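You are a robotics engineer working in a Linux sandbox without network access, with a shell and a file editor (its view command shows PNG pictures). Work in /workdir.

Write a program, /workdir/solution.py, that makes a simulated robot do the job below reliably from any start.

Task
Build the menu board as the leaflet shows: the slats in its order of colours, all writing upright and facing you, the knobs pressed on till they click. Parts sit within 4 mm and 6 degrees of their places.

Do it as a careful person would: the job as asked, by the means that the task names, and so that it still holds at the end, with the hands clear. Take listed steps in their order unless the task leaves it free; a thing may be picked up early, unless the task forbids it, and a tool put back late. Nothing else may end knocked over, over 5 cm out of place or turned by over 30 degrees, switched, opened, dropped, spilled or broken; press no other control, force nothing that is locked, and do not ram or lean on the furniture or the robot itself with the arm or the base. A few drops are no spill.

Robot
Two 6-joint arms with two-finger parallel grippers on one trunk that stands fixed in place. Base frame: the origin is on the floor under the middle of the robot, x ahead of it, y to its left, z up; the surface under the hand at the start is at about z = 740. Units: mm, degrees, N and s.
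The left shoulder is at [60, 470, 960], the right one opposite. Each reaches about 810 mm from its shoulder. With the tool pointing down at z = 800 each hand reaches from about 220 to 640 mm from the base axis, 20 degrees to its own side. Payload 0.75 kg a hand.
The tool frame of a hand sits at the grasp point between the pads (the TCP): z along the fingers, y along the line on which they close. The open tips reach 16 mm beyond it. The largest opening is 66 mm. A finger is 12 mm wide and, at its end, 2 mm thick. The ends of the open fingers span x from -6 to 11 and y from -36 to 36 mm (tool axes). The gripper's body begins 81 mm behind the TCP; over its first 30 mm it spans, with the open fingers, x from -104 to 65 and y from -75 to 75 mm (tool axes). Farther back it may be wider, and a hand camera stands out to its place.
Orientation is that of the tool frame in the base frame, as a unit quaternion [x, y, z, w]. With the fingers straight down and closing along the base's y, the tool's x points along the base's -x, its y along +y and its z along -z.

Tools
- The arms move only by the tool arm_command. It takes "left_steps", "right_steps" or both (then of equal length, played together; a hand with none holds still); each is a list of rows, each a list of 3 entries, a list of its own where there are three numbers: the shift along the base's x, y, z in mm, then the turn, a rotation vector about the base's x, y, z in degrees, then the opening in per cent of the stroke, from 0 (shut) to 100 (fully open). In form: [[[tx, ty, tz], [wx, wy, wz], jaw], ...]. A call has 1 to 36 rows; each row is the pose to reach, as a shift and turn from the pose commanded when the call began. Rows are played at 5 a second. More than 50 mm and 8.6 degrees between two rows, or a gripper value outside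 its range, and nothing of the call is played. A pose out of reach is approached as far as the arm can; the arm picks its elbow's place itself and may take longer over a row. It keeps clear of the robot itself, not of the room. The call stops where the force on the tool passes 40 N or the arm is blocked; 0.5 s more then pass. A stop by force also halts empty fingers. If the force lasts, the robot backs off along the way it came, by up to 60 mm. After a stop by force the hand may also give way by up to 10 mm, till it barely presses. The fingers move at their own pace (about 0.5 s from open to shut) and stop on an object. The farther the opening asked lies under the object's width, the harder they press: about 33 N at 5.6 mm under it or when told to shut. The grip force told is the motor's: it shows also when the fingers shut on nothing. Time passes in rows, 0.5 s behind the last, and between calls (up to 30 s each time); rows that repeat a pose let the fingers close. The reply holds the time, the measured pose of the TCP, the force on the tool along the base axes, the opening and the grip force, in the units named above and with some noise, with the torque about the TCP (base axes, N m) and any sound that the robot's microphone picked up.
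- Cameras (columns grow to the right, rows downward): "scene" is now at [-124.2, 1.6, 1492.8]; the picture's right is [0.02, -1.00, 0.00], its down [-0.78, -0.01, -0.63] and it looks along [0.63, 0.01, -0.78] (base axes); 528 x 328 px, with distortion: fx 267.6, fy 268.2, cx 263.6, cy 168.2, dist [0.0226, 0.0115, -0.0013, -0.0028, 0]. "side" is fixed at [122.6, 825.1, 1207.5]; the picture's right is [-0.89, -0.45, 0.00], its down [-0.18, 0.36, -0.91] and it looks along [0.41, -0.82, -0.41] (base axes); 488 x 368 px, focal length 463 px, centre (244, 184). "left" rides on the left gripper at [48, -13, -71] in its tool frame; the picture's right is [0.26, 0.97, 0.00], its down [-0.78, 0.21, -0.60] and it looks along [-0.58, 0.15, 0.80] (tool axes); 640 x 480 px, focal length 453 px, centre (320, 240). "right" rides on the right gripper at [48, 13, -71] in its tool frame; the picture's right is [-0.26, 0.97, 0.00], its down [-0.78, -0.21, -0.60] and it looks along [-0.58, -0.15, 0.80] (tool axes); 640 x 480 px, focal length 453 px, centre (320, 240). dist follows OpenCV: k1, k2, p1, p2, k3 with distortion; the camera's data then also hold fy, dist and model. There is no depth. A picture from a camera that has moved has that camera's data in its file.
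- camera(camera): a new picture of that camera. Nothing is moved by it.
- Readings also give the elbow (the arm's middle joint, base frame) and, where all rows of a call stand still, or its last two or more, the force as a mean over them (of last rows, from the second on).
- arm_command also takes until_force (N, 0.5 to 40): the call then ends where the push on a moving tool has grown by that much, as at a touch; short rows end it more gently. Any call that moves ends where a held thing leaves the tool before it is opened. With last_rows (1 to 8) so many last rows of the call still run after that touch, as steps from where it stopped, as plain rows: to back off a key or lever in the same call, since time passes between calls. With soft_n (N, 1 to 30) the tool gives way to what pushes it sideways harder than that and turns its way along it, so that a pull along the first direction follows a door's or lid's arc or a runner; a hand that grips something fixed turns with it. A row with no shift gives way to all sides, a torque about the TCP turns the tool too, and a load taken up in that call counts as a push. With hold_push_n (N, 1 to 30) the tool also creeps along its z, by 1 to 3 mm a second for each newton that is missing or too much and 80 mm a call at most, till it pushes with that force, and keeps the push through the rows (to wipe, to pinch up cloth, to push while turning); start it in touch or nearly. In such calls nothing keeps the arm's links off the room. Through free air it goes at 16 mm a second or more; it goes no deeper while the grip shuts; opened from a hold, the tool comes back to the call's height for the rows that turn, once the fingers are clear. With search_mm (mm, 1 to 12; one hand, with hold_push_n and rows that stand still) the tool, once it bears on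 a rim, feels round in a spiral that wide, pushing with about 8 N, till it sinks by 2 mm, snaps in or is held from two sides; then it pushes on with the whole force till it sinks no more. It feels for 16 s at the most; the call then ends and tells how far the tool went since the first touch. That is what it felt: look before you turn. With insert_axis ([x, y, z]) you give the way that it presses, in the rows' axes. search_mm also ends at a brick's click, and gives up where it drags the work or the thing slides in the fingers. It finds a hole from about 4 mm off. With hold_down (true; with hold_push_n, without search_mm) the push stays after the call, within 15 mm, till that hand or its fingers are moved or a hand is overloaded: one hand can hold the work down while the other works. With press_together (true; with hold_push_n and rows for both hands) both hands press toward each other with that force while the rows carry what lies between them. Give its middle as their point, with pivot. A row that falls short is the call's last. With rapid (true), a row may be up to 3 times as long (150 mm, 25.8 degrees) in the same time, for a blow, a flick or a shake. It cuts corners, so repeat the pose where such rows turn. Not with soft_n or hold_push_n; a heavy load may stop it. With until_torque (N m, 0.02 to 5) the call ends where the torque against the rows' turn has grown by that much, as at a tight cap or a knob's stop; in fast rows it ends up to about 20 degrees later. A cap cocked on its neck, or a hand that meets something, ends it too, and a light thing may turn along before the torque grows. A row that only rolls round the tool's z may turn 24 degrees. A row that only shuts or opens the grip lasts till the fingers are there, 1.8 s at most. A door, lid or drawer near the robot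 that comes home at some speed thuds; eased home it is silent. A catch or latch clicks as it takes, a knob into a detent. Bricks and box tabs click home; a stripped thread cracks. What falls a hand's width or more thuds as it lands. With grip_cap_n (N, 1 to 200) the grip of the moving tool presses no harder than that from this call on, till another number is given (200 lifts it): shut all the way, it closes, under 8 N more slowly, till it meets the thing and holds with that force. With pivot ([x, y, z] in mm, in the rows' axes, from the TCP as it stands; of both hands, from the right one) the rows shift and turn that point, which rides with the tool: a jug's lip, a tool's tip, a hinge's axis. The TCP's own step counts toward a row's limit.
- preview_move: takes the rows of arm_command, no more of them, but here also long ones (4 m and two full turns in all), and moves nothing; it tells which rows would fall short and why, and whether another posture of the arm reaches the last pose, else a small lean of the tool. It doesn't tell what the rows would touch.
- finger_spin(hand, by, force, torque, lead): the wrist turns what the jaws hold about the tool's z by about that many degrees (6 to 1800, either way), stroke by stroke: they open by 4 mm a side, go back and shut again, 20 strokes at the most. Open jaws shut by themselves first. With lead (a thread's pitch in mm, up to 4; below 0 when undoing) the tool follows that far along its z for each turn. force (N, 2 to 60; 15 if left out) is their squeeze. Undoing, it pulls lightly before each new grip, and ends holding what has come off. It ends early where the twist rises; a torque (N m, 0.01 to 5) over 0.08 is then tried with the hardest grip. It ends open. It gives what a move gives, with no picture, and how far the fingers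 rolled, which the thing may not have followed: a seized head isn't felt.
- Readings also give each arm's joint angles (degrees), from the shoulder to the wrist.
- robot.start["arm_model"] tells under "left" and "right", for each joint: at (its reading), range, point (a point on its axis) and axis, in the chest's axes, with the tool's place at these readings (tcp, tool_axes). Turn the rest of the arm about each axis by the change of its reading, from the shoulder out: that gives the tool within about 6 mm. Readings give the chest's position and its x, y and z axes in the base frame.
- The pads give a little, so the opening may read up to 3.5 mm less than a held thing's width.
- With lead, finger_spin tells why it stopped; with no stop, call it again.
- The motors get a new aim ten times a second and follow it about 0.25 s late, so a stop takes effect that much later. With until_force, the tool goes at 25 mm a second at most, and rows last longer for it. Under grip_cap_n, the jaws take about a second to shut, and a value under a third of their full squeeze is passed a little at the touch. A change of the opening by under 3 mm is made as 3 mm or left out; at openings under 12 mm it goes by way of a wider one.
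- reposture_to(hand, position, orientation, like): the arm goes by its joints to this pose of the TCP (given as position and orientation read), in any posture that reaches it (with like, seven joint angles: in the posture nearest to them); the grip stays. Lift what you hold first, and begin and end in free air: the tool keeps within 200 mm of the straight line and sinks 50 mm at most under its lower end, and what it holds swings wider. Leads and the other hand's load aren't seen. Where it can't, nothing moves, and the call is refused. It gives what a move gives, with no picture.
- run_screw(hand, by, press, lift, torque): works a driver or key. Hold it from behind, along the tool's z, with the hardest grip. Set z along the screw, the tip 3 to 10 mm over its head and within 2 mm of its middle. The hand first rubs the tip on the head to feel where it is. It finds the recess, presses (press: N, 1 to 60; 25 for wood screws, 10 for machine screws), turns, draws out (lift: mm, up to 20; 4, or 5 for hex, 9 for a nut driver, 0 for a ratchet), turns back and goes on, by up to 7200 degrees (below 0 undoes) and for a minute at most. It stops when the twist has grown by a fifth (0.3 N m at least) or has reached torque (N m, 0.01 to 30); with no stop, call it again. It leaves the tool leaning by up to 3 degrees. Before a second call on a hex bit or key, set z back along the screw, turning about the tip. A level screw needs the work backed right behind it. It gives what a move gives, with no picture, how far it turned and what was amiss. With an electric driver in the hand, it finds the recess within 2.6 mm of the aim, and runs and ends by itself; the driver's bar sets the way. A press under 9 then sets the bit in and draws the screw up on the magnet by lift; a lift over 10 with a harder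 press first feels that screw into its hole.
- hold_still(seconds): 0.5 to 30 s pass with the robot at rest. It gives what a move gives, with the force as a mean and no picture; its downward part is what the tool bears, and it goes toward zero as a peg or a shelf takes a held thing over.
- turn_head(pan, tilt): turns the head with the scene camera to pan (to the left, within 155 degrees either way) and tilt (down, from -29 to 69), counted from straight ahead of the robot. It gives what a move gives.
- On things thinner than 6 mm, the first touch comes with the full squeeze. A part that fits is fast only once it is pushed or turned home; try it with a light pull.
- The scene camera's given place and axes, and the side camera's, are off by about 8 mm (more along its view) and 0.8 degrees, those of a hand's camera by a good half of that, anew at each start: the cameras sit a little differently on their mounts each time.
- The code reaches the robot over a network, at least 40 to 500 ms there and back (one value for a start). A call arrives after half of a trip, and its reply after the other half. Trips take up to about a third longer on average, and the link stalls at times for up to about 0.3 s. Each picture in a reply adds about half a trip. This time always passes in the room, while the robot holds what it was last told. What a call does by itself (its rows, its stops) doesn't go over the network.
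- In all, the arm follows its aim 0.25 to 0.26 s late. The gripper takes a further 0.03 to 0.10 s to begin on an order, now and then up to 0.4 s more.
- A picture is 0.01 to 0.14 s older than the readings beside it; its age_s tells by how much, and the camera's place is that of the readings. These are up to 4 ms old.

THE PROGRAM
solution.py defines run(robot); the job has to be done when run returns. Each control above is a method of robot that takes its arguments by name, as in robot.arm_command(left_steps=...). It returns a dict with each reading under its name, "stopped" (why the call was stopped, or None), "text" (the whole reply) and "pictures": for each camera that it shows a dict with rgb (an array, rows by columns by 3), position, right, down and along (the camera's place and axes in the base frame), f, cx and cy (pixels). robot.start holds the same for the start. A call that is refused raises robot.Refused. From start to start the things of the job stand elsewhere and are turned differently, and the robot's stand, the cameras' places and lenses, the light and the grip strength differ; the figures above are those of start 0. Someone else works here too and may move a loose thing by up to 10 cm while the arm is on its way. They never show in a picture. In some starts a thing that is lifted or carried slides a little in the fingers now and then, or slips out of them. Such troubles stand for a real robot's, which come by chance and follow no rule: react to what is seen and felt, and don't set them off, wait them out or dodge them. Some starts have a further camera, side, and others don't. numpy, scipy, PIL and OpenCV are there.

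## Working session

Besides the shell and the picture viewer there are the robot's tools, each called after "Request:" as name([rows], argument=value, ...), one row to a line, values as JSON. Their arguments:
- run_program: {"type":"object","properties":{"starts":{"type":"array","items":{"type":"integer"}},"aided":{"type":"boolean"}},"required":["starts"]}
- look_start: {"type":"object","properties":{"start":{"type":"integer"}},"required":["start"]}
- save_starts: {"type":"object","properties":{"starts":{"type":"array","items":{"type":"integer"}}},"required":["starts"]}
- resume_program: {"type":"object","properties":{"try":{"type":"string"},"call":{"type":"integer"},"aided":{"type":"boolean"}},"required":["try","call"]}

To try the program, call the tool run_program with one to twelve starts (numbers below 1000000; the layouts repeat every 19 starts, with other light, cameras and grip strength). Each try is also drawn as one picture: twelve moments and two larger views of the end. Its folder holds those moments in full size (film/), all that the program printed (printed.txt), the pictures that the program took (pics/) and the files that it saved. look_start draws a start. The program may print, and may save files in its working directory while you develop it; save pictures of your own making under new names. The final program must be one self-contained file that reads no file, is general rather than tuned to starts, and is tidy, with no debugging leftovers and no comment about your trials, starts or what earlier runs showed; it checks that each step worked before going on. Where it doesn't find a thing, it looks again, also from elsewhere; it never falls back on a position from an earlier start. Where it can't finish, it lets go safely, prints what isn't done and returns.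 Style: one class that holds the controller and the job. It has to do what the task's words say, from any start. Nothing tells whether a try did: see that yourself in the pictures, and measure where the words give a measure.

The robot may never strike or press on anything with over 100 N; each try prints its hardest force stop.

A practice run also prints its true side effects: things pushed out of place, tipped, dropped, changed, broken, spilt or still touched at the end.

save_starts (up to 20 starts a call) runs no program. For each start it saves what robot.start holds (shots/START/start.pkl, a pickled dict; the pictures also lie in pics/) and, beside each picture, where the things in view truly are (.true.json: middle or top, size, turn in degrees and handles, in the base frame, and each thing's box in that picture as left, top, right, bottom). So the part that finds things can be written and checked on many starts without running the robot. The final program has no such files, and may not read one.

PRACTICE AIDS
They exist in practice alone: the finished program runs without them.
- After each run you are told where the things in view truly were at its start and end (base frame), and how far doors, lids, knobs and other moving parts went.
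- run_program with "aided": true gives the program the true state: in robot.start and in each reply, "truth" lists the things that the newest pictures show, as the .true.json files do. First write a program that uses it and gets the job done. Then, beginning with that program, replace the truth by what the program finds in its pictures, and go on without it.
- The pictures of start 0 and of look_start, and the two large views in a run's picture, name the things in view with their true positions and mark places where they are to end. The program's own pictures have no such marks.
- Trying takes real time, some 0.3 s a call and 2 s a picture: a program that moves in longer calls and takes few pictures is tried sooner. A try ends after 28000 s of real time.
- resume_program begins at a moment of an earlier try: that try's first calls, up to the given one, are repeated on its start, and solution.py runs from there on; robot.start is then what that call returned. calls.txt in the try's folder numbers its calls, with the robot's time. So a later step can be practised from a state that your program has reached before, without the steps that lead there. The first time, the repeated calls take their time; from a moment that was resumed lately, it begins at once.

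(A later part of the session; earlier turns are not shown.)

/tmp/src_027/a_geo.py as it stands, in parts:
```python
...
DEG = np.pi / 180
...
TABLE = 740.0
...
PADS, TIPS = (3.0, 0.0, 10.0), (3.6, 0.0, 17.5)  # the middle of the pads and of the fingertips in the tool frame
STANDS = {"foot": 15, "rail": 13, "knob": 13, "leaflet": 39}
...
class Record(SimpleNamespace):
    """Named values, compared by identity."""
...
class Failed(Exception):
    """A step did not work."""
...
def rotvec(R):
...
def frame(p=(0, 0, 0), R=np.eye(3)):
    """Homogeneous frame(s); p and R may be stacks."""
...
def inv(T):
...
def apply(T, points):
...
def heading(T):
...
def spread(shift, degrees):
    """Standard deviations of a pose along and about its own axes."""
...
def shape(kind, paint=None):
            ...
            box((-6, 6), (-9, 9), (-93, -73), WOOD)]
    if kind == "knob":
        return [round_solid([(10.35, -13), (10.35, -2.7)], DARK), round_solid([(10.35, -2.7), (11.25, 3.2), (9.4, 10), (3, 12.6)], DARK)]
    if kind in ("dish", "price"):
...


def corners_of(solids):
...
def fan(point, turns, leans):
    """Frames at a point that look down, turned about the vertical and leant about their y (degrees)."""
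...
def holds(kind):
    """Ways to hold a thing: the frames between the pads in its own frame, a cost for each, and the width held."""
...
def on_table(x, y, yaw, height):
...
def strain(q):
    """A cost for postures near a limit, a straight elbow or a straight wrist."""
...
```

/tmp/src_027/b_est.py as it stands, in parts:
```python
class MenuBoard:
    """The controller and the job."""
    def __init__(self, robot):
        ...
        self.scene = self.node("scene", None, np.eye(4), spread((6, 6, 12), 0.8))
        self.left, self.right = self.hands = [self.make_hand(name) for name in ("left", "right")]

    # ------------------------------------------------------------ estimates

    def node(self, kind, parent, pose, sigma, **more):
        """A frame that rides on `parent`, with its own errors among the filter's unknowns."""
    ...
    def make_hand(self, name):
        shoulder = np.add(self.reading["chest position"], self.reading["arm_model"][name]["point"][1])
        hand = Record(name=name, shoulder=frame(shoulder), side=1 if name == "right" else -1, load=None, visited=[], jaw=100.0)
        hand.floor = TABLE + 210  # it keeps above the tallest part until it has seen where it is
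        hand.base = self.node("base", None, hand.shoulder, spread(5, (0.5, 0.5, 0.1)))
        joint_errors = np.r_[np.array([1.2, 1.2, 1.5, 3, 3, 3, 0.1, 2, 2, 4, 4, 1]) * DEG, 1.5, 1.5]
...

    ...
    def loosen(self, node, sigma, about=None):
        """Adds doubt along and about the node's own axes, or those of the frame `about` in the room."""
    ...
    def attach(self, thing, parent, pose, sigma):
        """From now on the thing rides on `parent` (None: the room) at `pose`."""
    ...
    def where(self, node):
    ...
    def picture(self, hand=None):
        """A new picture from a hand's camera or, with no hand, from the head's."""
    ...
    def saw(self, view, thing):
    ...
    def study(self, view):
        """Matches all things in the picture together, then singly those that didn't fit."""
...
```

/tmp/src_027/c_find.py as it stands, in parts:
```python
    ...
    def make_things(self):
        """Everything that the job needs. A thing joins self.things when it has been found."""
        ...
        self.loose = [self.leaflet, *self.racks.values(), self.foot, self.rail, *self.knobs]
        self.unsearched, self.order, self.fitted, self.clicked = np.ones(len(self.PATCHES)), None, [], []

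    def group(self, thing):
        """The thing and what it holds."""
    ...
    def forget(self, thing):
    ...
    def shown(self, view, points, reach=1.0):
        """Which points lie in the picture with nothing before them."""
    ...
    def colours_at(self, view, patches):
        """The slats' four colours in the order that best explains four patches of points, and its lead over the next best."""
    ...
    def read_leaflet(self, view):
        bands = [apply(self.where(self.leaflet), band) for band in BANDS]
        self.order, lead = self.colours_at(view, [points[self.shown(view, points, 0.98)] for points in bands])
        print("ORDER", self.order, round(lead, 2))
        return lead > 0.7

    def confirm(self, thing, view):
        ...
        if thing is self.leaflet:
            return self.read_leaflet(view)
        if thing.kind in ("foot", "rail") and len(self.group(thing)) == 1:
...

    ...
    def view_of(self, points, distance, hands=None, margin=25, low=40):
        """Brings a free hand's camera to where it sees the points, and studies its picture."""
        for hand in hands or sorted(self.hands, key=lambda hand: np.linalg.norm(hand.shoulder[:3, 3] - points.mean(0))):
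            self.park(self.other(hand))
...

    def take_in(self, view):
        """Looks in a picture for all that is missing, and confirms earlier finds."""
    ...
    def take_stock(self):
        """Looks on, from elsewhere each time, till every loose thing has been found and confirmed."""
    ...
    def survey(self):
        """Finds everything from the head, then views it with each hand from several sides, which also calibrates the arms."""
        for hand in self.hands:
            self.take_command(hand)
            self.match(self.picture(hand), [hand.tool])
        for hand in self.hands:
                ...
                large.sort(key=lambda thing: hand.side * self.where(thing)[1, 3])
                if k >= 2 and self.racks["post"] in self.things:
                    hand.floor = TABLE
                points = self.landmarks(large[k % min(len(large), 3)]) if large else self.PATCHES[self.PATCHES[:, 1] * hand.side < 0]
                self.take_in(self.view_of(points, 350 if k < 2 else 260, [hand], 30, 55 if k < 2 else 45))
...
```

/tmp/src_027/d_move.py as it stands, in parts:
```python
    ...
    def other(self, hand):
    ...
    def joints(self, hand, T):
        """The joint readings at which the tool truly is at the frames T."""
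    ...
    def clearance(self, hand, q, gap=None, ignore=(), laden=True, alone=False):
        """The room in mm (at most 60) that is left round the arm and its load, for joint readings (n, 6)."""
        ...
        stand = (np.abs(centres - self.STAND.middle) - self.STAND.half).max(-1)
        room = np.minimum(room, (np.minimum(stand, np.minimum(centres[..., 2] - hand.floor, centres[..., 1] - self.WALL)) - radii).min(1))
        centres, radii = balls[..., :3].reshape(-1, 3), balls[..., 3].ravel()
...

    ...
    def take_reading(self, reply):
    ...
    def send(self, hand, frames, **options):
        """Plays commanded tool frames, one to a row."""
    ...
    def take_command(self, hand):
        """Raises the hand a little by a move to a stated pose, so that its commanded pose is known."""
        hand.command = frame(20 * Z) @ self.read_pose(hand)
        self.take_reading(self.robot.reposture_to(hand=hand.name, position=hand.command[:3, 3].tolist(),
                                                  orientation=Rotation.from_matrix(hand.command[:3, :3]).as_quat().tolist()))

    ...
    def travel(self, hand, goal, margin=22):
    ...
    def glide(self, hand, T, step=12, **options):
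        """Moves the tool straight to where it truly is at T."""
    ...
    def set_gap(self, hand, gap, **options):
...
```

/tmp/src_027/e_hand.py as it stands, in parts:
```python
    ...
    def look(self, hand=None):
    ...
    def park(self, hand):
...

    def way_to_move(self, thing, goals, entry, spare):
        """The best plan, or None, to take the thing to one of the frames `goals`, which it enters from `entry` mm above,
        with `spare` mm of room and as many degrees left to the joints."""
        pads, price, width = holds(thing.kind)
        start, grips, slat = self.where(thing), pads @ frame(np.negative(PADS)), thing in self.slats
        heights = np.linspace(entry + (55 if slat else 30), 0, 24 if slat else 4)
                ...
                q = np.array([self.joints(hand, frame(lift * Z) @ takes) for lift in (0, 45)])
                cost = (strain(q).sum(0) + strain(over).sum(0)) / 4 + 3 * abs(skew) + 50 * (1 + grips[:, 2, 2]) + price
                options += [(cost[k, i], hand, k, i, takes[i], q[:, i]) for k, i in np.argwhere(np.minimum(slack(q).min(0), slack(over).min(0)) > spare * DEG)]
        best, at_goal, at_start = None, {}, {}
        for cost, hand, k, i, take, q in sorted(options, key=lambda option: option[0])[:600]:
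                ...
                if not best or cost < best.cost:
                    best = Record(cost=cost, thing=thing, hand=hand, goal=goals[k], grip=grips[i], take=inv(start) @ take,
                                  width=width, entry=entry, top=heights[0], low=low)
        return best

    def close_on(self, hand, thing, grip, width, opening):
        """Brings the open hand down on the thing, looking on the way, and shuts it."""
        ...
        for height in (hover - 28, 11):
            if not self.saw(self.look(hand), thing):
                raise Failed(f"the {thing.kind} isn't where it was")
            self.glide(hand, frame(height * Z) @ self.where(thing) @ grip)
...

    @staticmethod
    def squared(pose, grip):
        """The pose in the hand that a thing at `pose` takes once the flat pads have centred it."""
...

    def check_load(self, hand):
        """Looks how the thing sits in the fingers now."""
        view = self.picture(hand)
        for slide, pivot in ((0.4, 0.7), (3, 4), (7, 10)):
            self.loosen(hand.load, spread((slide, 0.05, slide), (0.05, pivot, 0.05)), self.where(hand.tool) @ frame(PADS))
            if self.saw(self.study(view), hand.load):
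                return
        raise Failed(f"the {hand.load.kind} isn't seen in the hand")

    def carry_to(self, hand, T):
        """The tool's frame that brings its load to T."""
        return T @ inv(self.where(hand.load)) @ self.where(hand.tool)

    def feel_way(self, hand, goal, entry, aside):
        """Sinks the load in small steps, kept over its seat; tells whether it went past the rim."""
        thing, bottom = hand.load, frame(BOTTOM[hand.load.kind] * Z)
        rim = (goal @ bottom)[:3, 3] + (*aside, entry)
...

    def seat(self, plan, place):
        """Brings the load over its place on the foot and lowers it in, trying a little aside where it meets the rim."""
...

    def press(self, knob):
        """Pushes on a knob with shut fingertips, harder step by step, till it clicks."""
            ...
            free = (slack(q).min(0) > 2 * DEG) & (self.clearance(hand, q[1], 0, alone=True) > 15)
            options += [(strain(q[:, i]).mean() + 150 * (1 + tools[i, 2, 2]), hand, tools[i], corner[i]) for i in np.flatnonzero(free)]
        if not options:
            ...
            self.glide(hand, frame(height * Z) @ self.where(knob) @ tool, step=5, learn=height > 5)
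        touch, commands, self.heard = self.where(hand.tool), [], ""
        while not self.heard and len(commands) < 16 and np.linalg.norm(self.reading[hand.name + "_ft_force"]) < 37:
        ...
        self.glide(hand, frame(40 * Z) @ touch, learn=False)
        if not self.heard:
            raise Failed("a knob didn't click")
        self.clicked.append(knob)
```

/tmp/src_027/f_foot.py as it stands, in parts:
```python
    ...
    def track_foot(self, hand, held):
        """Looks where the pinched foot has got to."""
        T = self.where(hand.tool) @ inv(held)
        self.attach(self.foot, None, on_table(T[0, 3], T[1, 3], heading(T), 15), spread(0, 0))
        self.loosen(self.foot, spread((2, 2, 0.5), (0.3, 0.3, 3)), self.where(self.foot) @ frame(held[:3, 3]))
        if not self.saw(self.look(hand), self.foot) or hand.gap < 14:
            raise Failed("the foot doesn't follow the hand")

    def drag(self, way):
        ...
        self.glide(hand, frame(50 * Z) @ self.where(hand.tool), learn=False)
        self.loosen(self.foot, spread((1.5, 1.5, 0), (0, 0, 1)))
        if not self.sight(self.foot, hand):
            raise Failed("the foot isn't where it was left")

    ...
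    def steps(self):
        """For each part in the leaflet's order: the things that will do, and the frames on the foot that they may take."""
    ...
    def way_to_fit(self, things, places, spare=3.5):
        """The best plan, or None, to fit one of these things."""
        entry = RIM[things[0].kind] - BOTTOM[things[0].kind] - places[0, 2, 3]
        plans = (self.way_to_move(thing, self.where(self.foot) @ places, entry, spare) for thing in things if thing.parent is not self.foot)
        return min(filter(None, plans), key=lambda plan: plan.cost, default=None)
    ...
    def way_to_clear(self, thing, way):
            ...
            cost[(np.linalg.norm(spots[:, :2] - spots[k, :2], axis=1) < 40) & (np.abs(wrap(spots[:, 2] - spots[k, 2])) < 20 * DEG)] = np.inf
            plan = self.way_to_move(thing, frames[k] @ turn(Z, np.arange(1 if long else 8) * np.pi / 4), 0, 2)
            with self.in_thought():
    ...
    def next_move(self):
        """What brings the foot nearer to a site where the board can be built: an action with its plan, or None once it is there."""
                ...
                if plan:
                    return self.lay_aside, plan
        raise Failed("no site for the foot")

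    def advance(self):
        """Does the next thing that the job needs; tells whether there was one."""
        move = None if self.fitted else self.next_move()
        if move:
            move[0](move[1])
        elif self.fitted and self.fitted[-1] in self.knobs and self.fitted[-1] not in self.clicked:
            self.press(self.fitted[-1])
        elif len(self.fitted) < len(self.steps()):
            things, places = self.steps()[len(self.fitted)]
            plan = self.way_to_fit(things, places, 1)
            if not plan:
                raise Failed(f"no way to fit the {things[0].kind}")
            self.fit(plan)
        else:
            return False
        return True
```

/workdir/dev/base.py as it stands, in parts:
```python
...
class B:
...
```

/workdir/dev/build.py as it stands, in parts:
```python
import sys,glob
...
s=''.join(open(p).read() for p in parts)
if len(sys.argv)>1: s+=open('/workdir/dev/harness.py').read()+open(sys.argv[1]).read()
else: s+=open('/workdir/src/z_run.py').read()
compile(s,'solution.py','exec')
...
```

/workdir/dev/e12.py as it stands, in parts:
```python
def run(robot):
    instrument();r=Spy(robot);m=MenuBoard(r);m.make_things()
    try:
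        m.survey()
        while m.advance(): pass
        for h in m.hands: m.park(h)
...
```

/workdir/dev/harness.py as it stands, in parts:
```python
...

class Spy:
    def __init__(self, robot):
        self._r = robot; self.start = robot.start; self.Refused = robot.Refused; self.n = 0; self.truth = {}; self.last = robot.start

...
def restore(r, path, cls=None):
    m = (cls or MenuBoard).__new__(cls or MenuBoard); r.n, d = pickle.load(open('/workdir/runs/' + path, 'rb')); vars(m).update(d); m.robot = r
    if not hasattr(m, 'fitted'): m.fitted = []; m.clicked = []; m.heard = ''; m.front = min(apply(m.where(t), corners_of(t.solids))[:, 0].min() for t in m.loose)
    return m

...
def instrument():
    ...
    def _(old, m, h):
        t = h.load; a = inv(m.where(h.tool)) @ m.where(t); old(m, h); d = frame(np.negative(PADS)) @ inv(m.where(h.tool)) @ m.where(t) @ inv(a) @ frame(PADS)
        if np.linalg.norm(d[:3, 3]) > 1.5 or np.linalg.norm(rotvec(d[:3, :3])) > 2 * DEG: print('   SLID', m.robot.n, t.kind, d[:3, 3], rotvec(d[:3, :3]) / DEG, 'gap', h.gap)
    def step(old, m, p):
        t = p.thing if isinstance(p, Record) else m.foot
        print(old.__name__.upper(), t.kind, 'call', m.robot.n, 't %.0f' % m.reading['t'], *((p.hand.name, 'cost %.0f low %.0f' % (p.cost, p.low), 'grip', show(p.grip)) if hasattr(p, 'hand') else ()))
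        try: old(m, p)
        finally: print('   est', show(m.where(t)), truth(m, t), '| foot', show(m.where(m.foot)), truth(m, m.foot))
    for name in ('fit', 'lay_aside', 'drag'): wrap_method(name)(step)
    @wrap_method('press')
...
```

```bash
cd /workdir && python3 - <<'E'
import re
def sub(path, old, new, n=1):
    s=open(path).read(); assert s.count(old)>=1, (path, old); 
    if n==1: assert s.count(old)==1,(path,old,s.count(old))
    open(path,'w').write(s.replace(old,new))
A,B,C,D,E,F=['src/'+x for x in('a_geo.py','b_est.py','c_find.py','d_move.py','e_hand.py','f_foot.py')]
sub(A,'''    if kind == "knob":
        return fan((0, 0, 3), range(0, 360, 15), range(-45, 46, 15)), 0, 22''','''    if kind == "knob":  # leant the other way, the camera would look along the knob, whose flank then mirrors the table
        return fan((0, 0, 3), range(0, 360, 15), range(-50, 1, 10)), 0, 22''')
sub(B,'''        hand.floor = TABLE + 210  # it keeps above the tallest part until it has seen where it is
''','')
sub(B,'''side=1 if name == "right" else -1, load=None, visited=[]''','''side=1 if name == "right" else -1, load=None, plan=None, visited=[]''')
sub(B,'''        self.left, self.right = self.hands = [self.make_hand(name) for name in ("left", "right")]
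''','''        self.left, self.right = self.hands = [self.make_hand(name) for name in ("left", "right")]
        self.make_things()
        self.order = self.front = None
        self.fitted, self.pressed, self.setbacks = [], {}, 0
''')
sub(C,'''        self.unsearched, self.order, self.fitted, self.clicked = np.ones(len(self.PATCHES)), None, [], []
''','''        self.unsearched = np.ones(len(self.PATCHES))
''')
sub(C,'''        self.order, lead = self.colours_at(view, [points[self.shown(view, points, 0.98)] for points in bands])
        print("ORDER", self.order, round(lead, 2))
        return lead > 0.7''','''        order, lead = self.colours_at(view, [points[self.shown(view, points, 0.98)] for points in bands])
        print("ORDER", order, round(lead, 2))
        self.order = order if lead > 0.7 else None
        return lead > 0.7''')
sub(C,'''            return self.read_leaflet(view)''','''            return bool(self.order) or self.read_leaflet(view)''')
sub(C,'''key=lambda hand: np.linalg.norm(hand.shoulder[:3, 3] - points.mean(0))):''','''key=lambda hand: (bool(hand.load), np.linalg.norm(hand.shoulder[:3, 3] - points.mean(0)))):''')
sub(C,'''                if k >= 2 and self.racks["post"] in self.things:
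                    hand.floor = TABLE
''','')
sub(C,'''        for hand in self.hands:
            hand.floor = TABLE
''','')
sub(D,'''        room = np.minimum(room, (np.minimum(stand, np.minimum(centres[..., 2] - hand.floor, centres[..., 1] - self.WALL)) - radii).min(1))''',
'''        blind = len(hand.visited) < 2 or any(post not in self.things for post in self.posts)  # then it keeps above the tallest part
        room = np.minimum(room, (np.minimum(stand, np.minimum(centres[..., 2] - TABLE - 210 * blind, centres[..., 1] - self.WALL)) - radii).min(1))''')
sub(D,'''        self.take_reading(self.robot.reposture_to(hand=hand.name, position=hand.command[:3, 3].tolist(),
                                                  orientation=Rotation.from_matrix(hand.command[:3, :3]).as_quat().tolist()))''',
'''        self.take_reading(self.robot.reposture_to(hand=hand.name, position=hand.command[:3, 3].tolist(), like=list(self.reading[hand.name + "_joint angles"]),
                                                  orientation=Rotation.from_matrix(hand.command[:3, :3]).as_quat().tolist()))''')
sub(E,'''+ 50 * (1 + grips[:, 2, 2]) + price
''','''+ 50 * (1 + grips[:, 2, 2]) + price
                cost = cost + self.random.uniform(0, 4 * self.setbacks, len(grips))
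''')
sub(E,'''Record(cost=cost, thing=thing, hand=hand, goal=goals[k], grip=grips[i], take=inv(start) @ take,
                                  width=width, entry=entry, top=heights[0], low=low)''','''Record(cost=cost, thing=thing, hand=hand, base=base, place=places[k], grip=grips[i], take=inv(start) @ take,
                                  width=width, entry=entry, top=heights[0], low=low)''')
sub(E,'''    def way_to_move(self, thing, goals, entry, spare):
        """The best plan, or None, to take the thing to one of the frames `goals`, which it enters from `entry` mm above,
        with `spare` mm of room and as many degrees left to the joints."""
        pads, price, width = holds(thing.kind)
''','''    def way_to_move(self, thing, base, places, entry, spare):
        """The best plan, or None, to take the thing to one of the `places` on `base`, which it enters from `entry` mm above,
        with `spare` mm of room and as many degrees left to the joints."""
        pads, price, width = holds(thing.kind)
        goals = self.where(base) @ places
''')
s=open(E).read()
i=s.index('    def close_on'); j=s.index('    @staticmethod\n    def squared')
s=s[:i]+'''    def spot(self, view, thing):
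        """Matches a thing near where it was; it, or what it stands in, may have been nudged."""
        root = thing.parent or thing
        for shift, angle in ((1.5, 0.7), (8, 4)):
            self.loosen(root, spread((shift, shift, 0), (0, 0, angle)))
            if self.saw(self.study(view), thing):
                return
        root.sure = thing.sure = False
        raise Failed(f"the {thing.kind} isn't where it was")

    def close_on(self, hand, thing, grip, width, opening):
        """Brings the open hand down on the thing, looking on the way, and shuts it."""
        self.park(self.other(hand))
        self.set_gap(hand, opening)
        hover = 85 if thing.kind == "post" else 55
        self.travel(hand, self.joints(hand, (frame(hover * Z) @ self.where(thing) @ grip)[None])[0], 15)
        self.loosen(thing, spread((1, 0.5, 0), (0, 0, 0.4)))
        for height in (hover - 28, 11):
            self.spot(self.picture(hand), thing)
            self.glide(hand, frame(height * Z) @ self.where(thing) @ grip)
        self.glide(hand, self.where(thing) @ grip, learn=thing is not self.foot)
        self.set_gap(hand, 0)
        if not self.grips(hand, width):
            raise Failed(f"the fingers missed the {thing.kind}")

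    @staticmethod
    def grips(hand, width):
        return -3.5 < hand.gap - width < 2.5

    def take(self, plan):
        """Closes the hand on the thing and lifts it."""
        hand, thing = plan.hand, plan.thing
        self.close_on(hand, thing, plan.take, plan.width, plan.width + 18)
        tool, rack = self.where(hand.tool), thing.parent
        plan.home = rack, inv(self.where(rack)) @ self.where(thing)
        self.attach(thing, hand.tool, self.squared(inv(tool) @ self.where(thing), plan.grip), spread(0.2, 0.2))
        self.loosen(thing, spread((1, 0.2, 1), (0.2, 1, 0.3)), tool @ frame(PADS))
        if rack:
            self.loosen(rack, spread((2.5, 2.5, 0), (0, 0, 1.2)))
        hand.load, hand.plan, self.heard = thing, plan, ""
        self.glide(hand, frame(45 * Z) @ tool, learn=False)
        self.check_load(hand)

'''+s[j:]
i=s.index('    def check_load'); j=s.index('    def feel_way')
s=s[:i]+'''    def check_load(self, hand):
        """Feels that the thing is still held, and looks how it sits in the fingers now."""
        view = self.picture(hand)
        if not self.grips(hand, hand.plan.width):
            raise Failed(f"the {hand.load.kind} has slipped out")
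        for slide, pivot in ((0.4, 0.7), (3, 4), (7, 10)):
            self.loosen(hand.load, spread((slide, 0.05, slide), (0.05, pivot, 0.05)), self.where(hand.tool) @ frame(PADS))
            if self.saw(self.study(view), hand.load):
                break
        return view

    def over(self, plan, height):
        """The tool's frame that brings its load so high over its place."""
        return frame(height * Z) @ self.where(plan.base) @ plan.place @ inv(self.where(plan.thing)) @ self.where(plan.hand.tool)

'''+s[j:]
i=s.index('    def seat'); j=s.index('    def press')
s=s[:i]+'''    def seat(self, plan):
        """Lowers the load into its place, trying a little aside where it meets the rim."""
        hand, thing, base = plan.hand, plan.thing, plan.base
        if thing in self.slats:
            self.glide(hand, self.over(plan, plan.entry + 43))
        for attempt in range(10):
            self.glide(hand, self.over(plan, plan.entry + 16))
            self.check_load(hand)
            self.glide(hand, self.over(plan, plan.entry + 8))
            aside = self.where(base)[:2, :2] @ (0.7 * np.sqrt(attempt) * np.array([1.3 * np.cos(2.6 * attempt), 0.8 * np.sin(2.6 * attempt)]))
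            if self.feel_way(hand, self.where(base) @ plan.place, plan.entry, aside):
                self.check_load(hand)
                T = inv(self.where(base) @ plan.place) @ self.where(thing)
                if T[2, 2] > np.cos(2.5 * DEG) and T[2, 3] < plan.entry - 1.5:
                    self.glide(hand, self.over(plan, plan.low or -3), step=5, learn=False)
                    return
            self.glide(hand, frame(22 * Z) @ self.where(hand.tool), learn=False)
            self.check_load(hand)
        base.sure = False
        raise Failed(f"the {thing.kind} doesn't go in")

    def lay_flat(self, thing):
        """The thing is now taken to stand on the table where it is."""
        T = self.where(thing)
        self.attach(thing, None, on_table(T[0, 3], T[1, 3], heading(T), STANDS[thing.kind]), spread((3, 3, 0.1), (0.05, 0.05, 2 * (thing not in self.knobs))))

    def sight(self, thing, hand, limit=np.inf):
        """Looks at a thing from where the hand is, then from elsewhere, till it is seen within `limit` mm of where it was left."""
        for attempt in range(3):
            view = self.view_of(apply(self.where(thing), corners_of(thing.solids)), 200, low=25) if attempt else self.look(hand)
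            x, y, z = self.x[thing.slot][:3]
            if self.saw(view, thing) and max(abs(x), abs(y), z) < limit:
                return
        (thing.parent or thing).sure = False
        raise Failed(f"the {thing.kind} isn't where it was put")

    def carry(self, plan):
        """Takes a part to its place, which is on the foot, in a rack or on the table, and sees that it stays there."""
        hand, thing, base = plan.hand, plan.thing, plan.base
        if not hand.load:
            self.take(plan)
        self.travel(hand, self.joints(hand, self.over(plan, plan.top)[None])[0], 15)
        view = self.check_load(hand)
        if base:
            if not any(self.saw(view, member) for member in self.group(base)):
                self.spot(view, base)
            self.seat(plan)
        else:
            for height in (10, -2):
                self.glide(hand, self.over(plan, height), step=5, learn=height > 0)
        self.set_gap(hand, plan.width + 9)
        hand.load, play = None, 1.5 if thing.kind == "post" else 0.2
        if base:
            self.attach(thing, base, plan.place, spread((0.6, 0.5, 3), (0.3, 0.7, play)))
        else:
            self.lay_flat(thing)
        self.glide(hand, frame(max(plan.top - plan.low, 80 if thing.kind == "post" else 45) * Z) @ self.where(hand.tool), learn=False)
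        self.sight(thing, hand, 3 if base else np.inf)
        if base is self.foot:
            self.attach(thing, base, plan.place, spread((0.5, 0.4, 0.2), (0.15, 0.15, play)))
            self.fitted.append(thing)

    def put_back(self, hand):
        """Returns the load to where it came from."""
        plan = hand.plan
        plan.base, plan.place = plan.home
        plan.entry = {"post": 20, "dish": 10, "price": 10}.get(plan.thing.kind, 0)
        plan.top, plan.low = plan.entry + 55, 0
        self.carry(plan)

'''+s[j:]
s=s.replace('''        if not self.heard:
            raise Failed("a knob didn't click")
        self.clicked.append(knob)''','''        if not self.heard and self.setbacks < 3:
            raise Failed("a knob didn't click")
        self.pressed[knob] = bool(self.heard)
''').replace('''touch, commands, self.heard = self.where(hand.tool), [], ""''','''touch, commands = self.where(hand.tool), []''')
s=s.replace('''            options += [(strain(q[:, i]).mean() + 150 * (1 + tools[i, 2, 2]), hand, tools[i], corner[i]) for i in np.flatnonzero(free)]''',
'''            cost = strain(q).mean(0) + 150 * (1 + tools[:, 2, 2]) + self.random.uniform(0, 4 * self.setbacks, len(tools))
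            options += [(cost[i], hand, tools[i], corner[i]) for i in np.flatnonzero(free)]''')
s=s.replace('''        self.look(hand)
        for height in (10, 1):''','''        self.look(hand)
        for height in (10, 1):''')
open(E,'w').write(s)
sub(F,'''        self.loosen(self.foot, spread((1.5, 1.5, 0), (0, 0, 1)))
        if not self.sight(self.foot, hand):
            raise Failed("the foot isn't where it was left")''','''        self.lay_flat(self.foot)
        self.sight(self.foot, hand)''')
sub(F,'''        T = self.where(hand.tool) @ inv(held)
        self.attach(self.foot, None, on_table(T[0, 3], T[1, 3], heading(T), 15), spread(0, 0))
        self.loosen(self.foot, spread((2, 2, 0.5), (0.3, 0.3, 3)), self.where(self.foot) @ frame(held[:3, 3]))
        if not self.saw(self.look(hand), self.foot) or hand.gap < 14:
''','''        T = self.where(hand.tool) @ inv(held)
        self.attach(self.foot, None, on_table(T[0, 3], T[1, 3], heading(T), 15), spread(0, 0))
        self.loosen(self.foot, spread((2, 2, 0.5), (0.3, 0.3, 3)), self.where(self.foot) @ frame(held[:3, 3]))
        if not self.saw(self.look(hand), self.foot) or hand.gap < 14:
            self.foot.sure = False
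''')
sub(F,'''self.way_to_move(thing, self.where(self.foot) @ places, entry, spare)''','''self.way_to_move(thing, self.foot, places, entry, spare)''')
sub(F,'''self.way_to_move(thing, frames[k] @ turn''','''self.way_to_move(thing, None, frames[k] @ turn''')
sub(F,'''return self.lay_aside, plan''','''return self.carry, plan''')
s=open(F).read();i=s.index('    def advance')
s=s[:i]+'''    def advance(self):
        """Does the next thing that the job needs; tells whether there was one."""
        laden = next((hand for hand in self.hands if hand.load), None)
        knob = next((thing for thing in self.fitted if thing in self.knobs and thing not in self.pressed), None)
        if self.front is None:
            self.survey()
        elif laden and self.setbacks % 3 == 0:
            self.put_back(laden)
            return True
        elif laden:
            self.carry(laden.plan)
        elif knob and self.heard:
            self.pressed[knob] = True
        elif knob:
            self.press(knob)
        elif move := None if self.fitted else self.next_move():
            move[0](move[1])
        elif len(self.fitted) < len(self.steps()):
            things, places = self.steps()[len(self.fitted)]
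            plan = self.way_to_fit(things, places, 1)
            if not plan:
                raise Failed(f"no way to fit the {things[0].kind}")
            self.carry(plan)
        else:
            return False
        self.setbacks = 0
        return True

    def back_off(self, hand):
        """Gets a hand up and away after a failed step; a part that it has lost is looked for where it came from."""
        thing = hand.load
        if thing and not self.grips(hand, hand.plan.width):
            hand.load = None
            self.attach(thing, *hand.plan.home, spread((3, 3, 0.1), (0.3, 0.3, 2)))
            thing.sure = (thing.parent or thing).sure = False
        if not hand.load and hand.jaw == 0 and hand.gap > 3:
            self.set_gap(hand, hand.gap + 8)
        if self.clearance(hand, hand.q[None], alone=True)[0] < 25:
            self.send(hand, [frame(40 * Z) @ hand.command])
        self.take_command(hand)

    def recover(self):
        """Gets the hands clear after a failed step, and finds again whatever is no longer where it was."""
        for hand in self.hands:
            self.back_off(hand)
        for hand in self.hands:
            self.park(hand)
        view = self.look()
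        for thing in self.loose:
            good, count, _ = np.sum([view.matched.get(member, (0, 0, 0)) for member in self.group(thing)], axis=0)
            print("   scene", thing.kind, good, count)
            if thing in self.things and thing.parent is None and good < 0.35 * count > 7:
                self.forget(thing)
        self.unsearched[:] = 1
        self.take_in(view)
        self.take_stock()

    def build(self):
        """Works through the job, and leaves the hands empty and clear."""
        troubled = False
        for _ in range(90):
            try:
                if troubled:
                    self.recover()
                troubled = False
                if not self.advance():
                    break
            except (Failed, self.robot.Refused) as trouble:
                print("Trouble:", trouble)
                self.setbacks, troubled = self.setbacks + 1, True
                if self.setbacks > 7:
                    break
        for hand in self.hands:
            self.park(hand)
'''
open(F,'w').write(s)
open('src/z_run.py','w').write('''

def run(robot):
    MenuBoard(robot).build()
''')
H='dev/harness.py'
s=open(H).read()
s=s.replace("""    if not hasattr(m, 'fitted'): m.fitted = []; m.clicked = []; m.heard = ''; m.front = min(apply(m.where(t), corners_of(t.solids))[:, 0].min() for t in m.loose)
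""","""    if not hasattr(m, 'fitted'): m.fitted = []; m.heard = ''; m.front = min(apply(m.where(t), corners_of(t.solids))[:, 0].min() for t in m.loose)
    if not hasattr(m, 'pressed'):
        m.pressed = {}; m.setbacks = 0
        for h in m.hands: h.plan = None
""")
s=s.replace("old(m, h); d = frame(np.negative(PADS))","v = old(m, h); d = frame(np.negative(PADS))").replace("""rotvec(d[:3, :3]) / DEG, 'gap', h.gap)
""","""rotvec(d[:3, :3]) / DEG, 'gap', h.gap)
        if not m.saw(v, t): print('   UNSEEN', m.robot.n, t.kind)
        return v
""")
s=s.replace("for name in ('fit', 'lay_aside', 'drag')","for name in ('carry', 'drag')").replace("print(old.__name__.upper(), t.kind,","print('DRAG' if t is m.foot else 'FIT' if p.base is m.foot else 'ASIDE', t.kind,")
s+='''    @wrap_method('recover')
    def _(old, m):
        checkpoint(m, '%04dr' % m.robot.n); print('RECOVER call', m.robot.n); old(m)
    global print
    plain = print
    def print(*a, **k):
        plain(*a, **k)
        if a and a[0] == 'Trouble:': say('@%d' % SPY[0].n, str(a[1]).replace('; the commanded pose is now the measured one', '')[:110])
def report(m):
    say('END fitted', len(m.fitted), 'pressed', list(m.pressed.values()), 'calls', m.robot.n); checkpoint(m, 'end'); m.robot.camera(camera='scene')
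'''
s=s.replace("class Spy:\n    def __init__(self, robot):\n","SPY = [None]\nclass Spy:\n    def __init__(self, robot):\n        SPY[0] = self\n")
open(H,'w').write(s)
open('dev/e12.py','w').write('''def run(robot):
    instrument();m=MenuBoard(Spy(robot));m.build();report(m)
''')
s=open('dev/t27.py').read().replace('p.goal','p.place');open('dev/t27.py','w').write(s)
E
cat > dev/res.sh <<'E'
#!/bin/bash
# res.sh 027_start0/ck_0560.pkl [r]  : builds a program that resumes from a checkpoint
cat > /tmp/e_res.py <<F
def run(robot):
    instrument();m=restore(Spy(robot),'$1')
    if '$2'=='r':
        try: m.recover()
        except Failed as e: say('recover failed',e)
    m.build();report(m)
F
python3 /workdir/dev/build.py /tmp/e_res.py
E
chmod +x dev/res.sh; dev/res.sh 027_start0/ck_0560.pkl; cd dev; (python3 t27.py /tmp/a1.png 0 1 2 3 4 5 6 7 8 9 > /tmp/o1.txt 2>&1 &); python3 t27.py /tmp/a2.png 10 11 12 13 14 15 16 17 18 > /tmp/o2.txt 2>&1; sleep 20; cat /tmp/o1.txt /tmp/o2.txt | grep -E "LAYOUT|FAILED|aside|Error|time" | cut -c1-110 | awk '/LAYOUT/{printf "\n%s %s:",$1,$2;next}/aside/{printf " %s(%s)",$2,$5;next}{printf " %s",$0}'
```

```text
1718 lines

LAYOUT 0: rail(1) knob(0)    time 43
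LAYOUT 1:    time 20
LAYOUT 2: knob(0) knob(13) knob(0)    time 83
LAYOUT 3: rail(0)    time 34
LAYOUT 4: rail(0) knob(0)    time 65
LAYOUT 5: rail(0)    time 57
LAYOUT 6:    time 10
LAYOUT 7: rail(0)    time 46
LAYOUT 8:    time 9
LAYOUT 9: rail(0) knob(0)    time 86
LAYOUT 10: rail(2)    time 63
LAYOUT 11:    time 11
LAYOUT 12: rail(0)    time 40
LAYOUT 13:    time 35
LAYOUT 14:    time 10
LAYOUT 15: knob(1)    time 49
LAYOUT 16: rail(0)    time 36
LAYOUT 17: rail(0) knob(0)    time 129
LAYOUT 18: knob(0) rail(0)    time 81
```

Request:
resume_program(try="027_start0", call=560, aided=true)

```text
start 0: the program ran to its end; ended at 1314 s after 206 calls; force stops 0; side effects: none; picture: runs/028_start0/film.png
truly, at the start (base frame, mm): menu board foot middle [556.0, -10.0, 755.0], turned -134.0 degrees; grooved post middle [346.0, -315.0, 839.0], turned -98.0 degrees; grooved post middle [425.0, -326.0, 839.0], turned -98.0 degrees; grooved post middle [505.0, -337.0, 839.0], turned -98.0 degrees; dish slat middle [458.0, 287.0, 761.0], turned -101.0 degrees; dish slat middle [340.0, 311.0, 761.0], turned -101.0 degrees; dish slat middle [517.0, 276.0, 761.0], turned -101.0 degrees; dish slat middle [399.0, 299.0, 761.0], turned -101.0 degrees; price slat middle [474.0, -229.0, 761.0], turned -95.0 degrees; price slat middle [593.0, -240.0, 761.0], turned -95.0 degrees; price slat middle [414.0, -224.0, 761.0], turned -95.0 degrees; price slat middle [534.0, -234.0, 761.0], turned -95.0 degrees; top rail middle [372.0, 30.0, 753.0], turned 95.0 degrees; post knob middle [658.0, -353.0, 753.0], turned -168.0 degrees; post knob middle [308.0, -64.0, 753.0], turned 155.0 degrees; post knob middle [309.0, -170.0, 753.0], turned -25.0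 degrees
truly, at the end (base frame, mm): menu board foot middle [416.0, -14.0, 755.0], turned -90.0 degrees; grooved post middle [416.0, 110.0, 843.0], turned 92.0 degrees; grooved post middle [416.0, -59.0, 843.0], turned -90.0 degrees; grooved post middle [416.0, -138.0, 843.0], turned -90.0 degrees; dish slat middle [416.0, 25.0, 786.0], turned -90.0 degrees; dish slat middle [416.0, 25.0, 818.0], turned -90.0 degrees; dish slat middle [416.0, 25.0, 849.0], turned -90.0 degrees; dish slat middle [416.0, 25.0, 881.0], turned -90.0 degrees; price slat middle [416.0, -99.0, 786.0], turned -90.0 degrees; price slat middle [416.0, -99.0, 818.0], turned -90.0 degrees; price slat middle [416.0, -98.0, 849.0], turned -90.0 degrees; price slat middle [417.0, -99.0, 881.0], turned -90.0 degrees; top rail middle [416.0, -14.0, 912.0], turned -90.0 degrees; post knob middle [416.0, -138.0, 938.0], turned -162.0 degrees; post knob middle [416.0, -59.0, 938.0], turned 164.0 degrees; post knob middle [416.0, 110.0, 938.0], turned 29.0 degrees
@572 the left arm was stopped: stopped in row 5 (left hand): the held thing left the tool
END fitted 15 pressed [True, True, True] calls 765
```

```bash
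cd /workdir && cut -c1-190 runs/028_start0/log.txt
```

```text
FIT rail call 560 t 986 left cost 14 low 0 grip [-0.6  0.  12.4] yaw 180.0 tilt 160.0
   [572 arm_command] stopped in row 5 (left hand): the held thing left the tool; the commanded pose is now the measured one
   est [472.  468.2 798. ] yaw 0.2 tilt 0.7 true [473. 458. 753.] yaw -1 tilt 0 | foot [419.7  -6.3 756.4] yaw -89.0 tilt 0.1 true [416. -14. 755.] yaw -90 tilt 0
Trouble: the left arm was stopped: stopped in row 5 (left hand): the held thing left the tool; the commanded pose is now the measured one
RECOVER call 572
    look 576 scene !dish:14/37 !dish:5/21 !dish:6/20 !price:6/20
   scene leaflet 70.0 71.0
   scene dish rack 49.0 76.0
   scene post rack 40.0 57.0
   scene price rack 32.0 44.0
   scene foot 183.0 312.0
   scene rail 66.0 71.0
   scene knob 7.0 8.0
   scene knob 11.0 11.0
   scene knob 8.0 11.0
FIT rail call 579 t 1018 left cost 22 low 0 grip [-0.6  0.  16.4] yaw 180.0 tilt 160.0
    look 595 left !price rack:11/26
   feel 608 True steps 9 [0. 0.] [-0.68 -0.19 -4.99] [0.3, -1.0, -1.4]
    look 615 left !price rack:3/59
   est [419.5  -6.8 913.4] yaw -89.1 tilt 0.2 true [415. -15. 912.] yaw -90 tilt 0 | foot [419.9  -6.5 756.4] yaw -89.1 tilt 0.2 true [416. -14. 755.] yaw -90 tilt 0
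FIT knob call 615 t 1069 right cost 12 low 0 grip [-0.  -4.1 12.6] yaw -90.0 tilt 140.0
    look 620 right !price rack:6/72
    look 623 right !price rack:3/56
    look 629 right !price rack:4/39
    look 635 right !dish rack:3/15
   feel 644 True steps 8 [0. 0.] [-0.16 -0.49 -6.2 ] [3.1, 3.8, 0.5]
    look 646 right !dish rack:6/21
   est [417.5 117.2 939.5] yaw -44.0 tilt 0.1 true [416. 110. 939.] yaw 29 tilt 0 | foot [419.9  -6.5 756.4] yaw -89.0 tilt 0.1 true [416. -14. 755.] yaw -90 tilt 0
PRESS call 651
   press 1 [0. 0. 0.] [2.3, -2.4, 7.9] 
   press 2 [ 0.89 -0.64 -1.58] [3.1, -2.1, 10.5] 
   press 3 [ 1.12 -0.98 -1.68] [1.8, -2.0, 11.0] 
   press 4 [ 0.98 -0.54 -1.74] [-1.4, 2.2, 12.4] 
   press 5 [-0.03 -0.67 -1.73] [-0.7, 0.8, 15.5] 
   [664 arm_command] heard: snap
   press 6 [-0.05 -0.66 -1.82] [-2.7, 3.9, 17.0] snap
FIT knob call 666 t 1156 right cost 1 low 0 grip [ 0.   1.2 13.4] yaw -90.0 tilt 170.0
    look 671 right !foot:9/25
    look 674 right !price rack:11/52 !foot:9/16
    look 680 right !price rack:34/60
    look 683 right !price rack:7/42
    look 686 right !price rack:17/32
   feel 694 True steps 7 [0. 0.] [-0.29  0.07 -2.85] [0.1, -0.6, 1.0]
    look 696 right !price rack:8/15 !price:0/24
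    look 701 right !price rack:17/37
   est [420.3 -51.7 939.3] yaw -89.0 tilt 0.1 true [416. -59. 939.] yaw 165 tilt 0 | foot [419.9  -6.5 756.4] yaw -89.0 tilt 0.1 true [416. -14. 755.] yaw -90 tilt 0
PRESS call 701
    look 705 right !price rack:13/36
   press 1 [0. 0. 0.] [4.9, 5.3, 3.2] 
   press 2 [ 0.07  0.05 -0.01] [4.2, 5.1, 4.6] 
   press 3 [ 0.53  0.19 -0.08] [0.9, 0.9, 3.3] 
   press 4 [ 0.19 -0.22  0.03] [-1.7, -1.3, 4.5] 
   press 5 [-0.37 -0.25  0.34] [-4.5, -3.2, 6.4] 
   press 6 [-0.    0.04  0.36] [-0.4, -0.3, 10.0] 
   press 7 [1.94 0.53 0.2 ] [-1.3, -1.2, 13.3] 
   press 8 [1.4  1.34 0.31] [-2.8, -3.1, 13.2] 
   press 9 [ 2.06  0.41 -0.17] [-0.2, -0.2, 16.6] 
   [717 arm_command] heard: snap
   press 10 [ 2.48  0.7  -0.54] [2.6, 2.0, 20.6] snap
FIT knob call 719 t 1240 right cost 2 low 0 grip [ 0.   1.2 13.4] yaw -90.0 tilt 170.0
    look 735 right !price rack:7/66
    look 738 right !price rack:10/69
   feel 745 True steps 6 [0. 0.] [ 0.32  1.01 -4.51] [3.2, 2.2, 0.7]
    look 747 right !price rack:7/53
    look 752 right !price rack:15/78
   est [ 421.7 -130.6  939.3] yaw -89.0 tilt 0.1 true [ 416. -138.  939.] yaw -162 tilt 0 | foot [419.9  -6.5 756.4] yaw -89.0 tilt 0.1 true [416. -14. 755.] yaw -90 tilt 0
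PRESS call 752
   press 1 [0. 0. 0.] [2.7, 2.2, 10.5] 
   press 2 [ 1.32  1.14 -0.3 ] [-0.9, -1.2, 12.2] 
   press 3 [ 0.99  0.56 -0.43] [-1.1, -0.1, 13.2] 
   [762 arm_command] heard: snap
   press 4 [ 0.9   0.56 -0.42] [-2.2, -2.0, 14.8] snap
```

View /workdir/runs/028_start0/film.png

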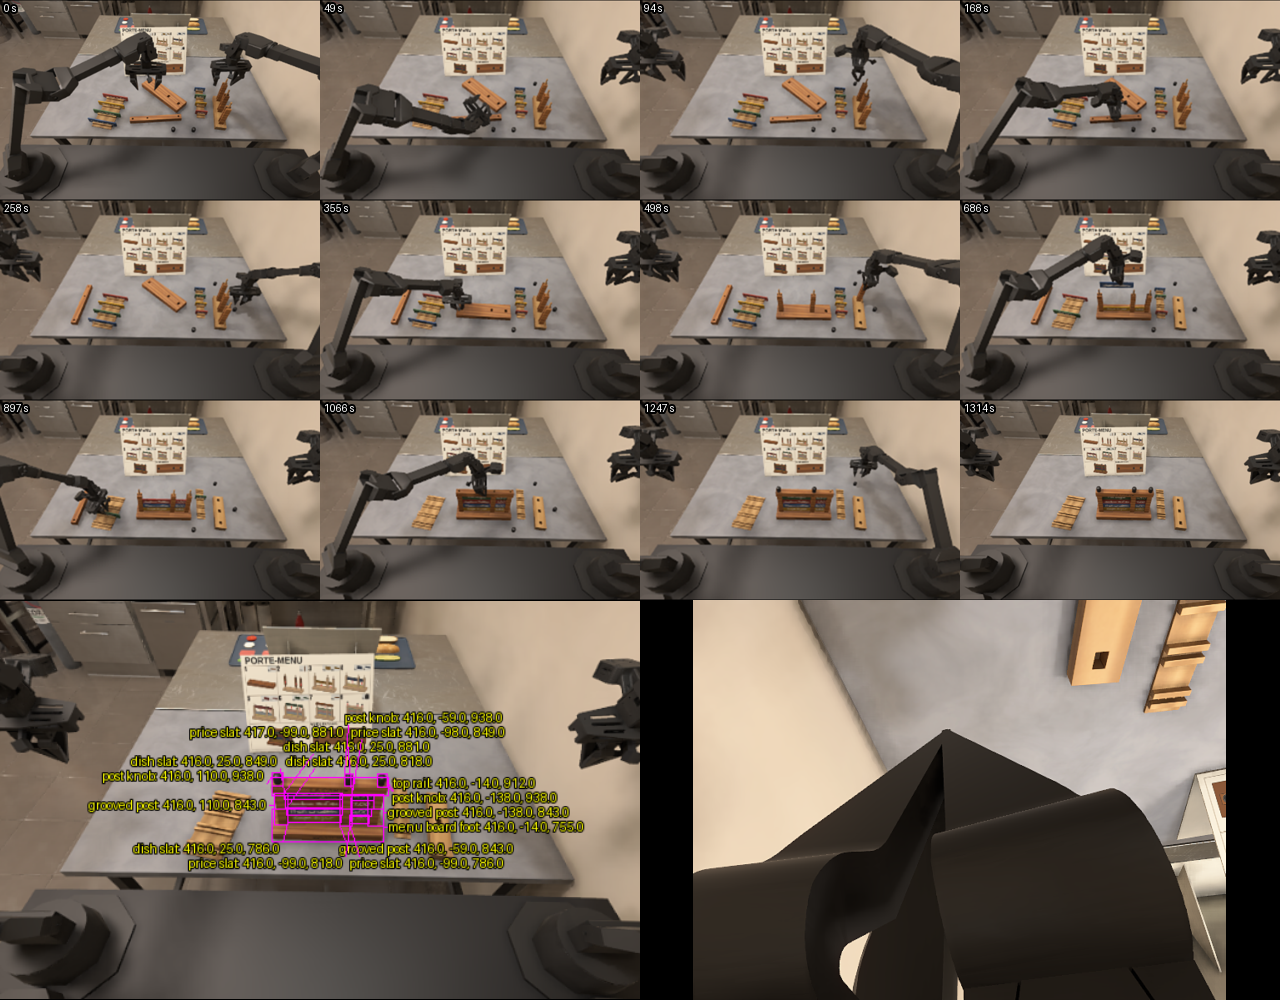

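```bash
cd /workdir && python3 dev/build.py dev/e12.py
```

```text
1714 lines
```

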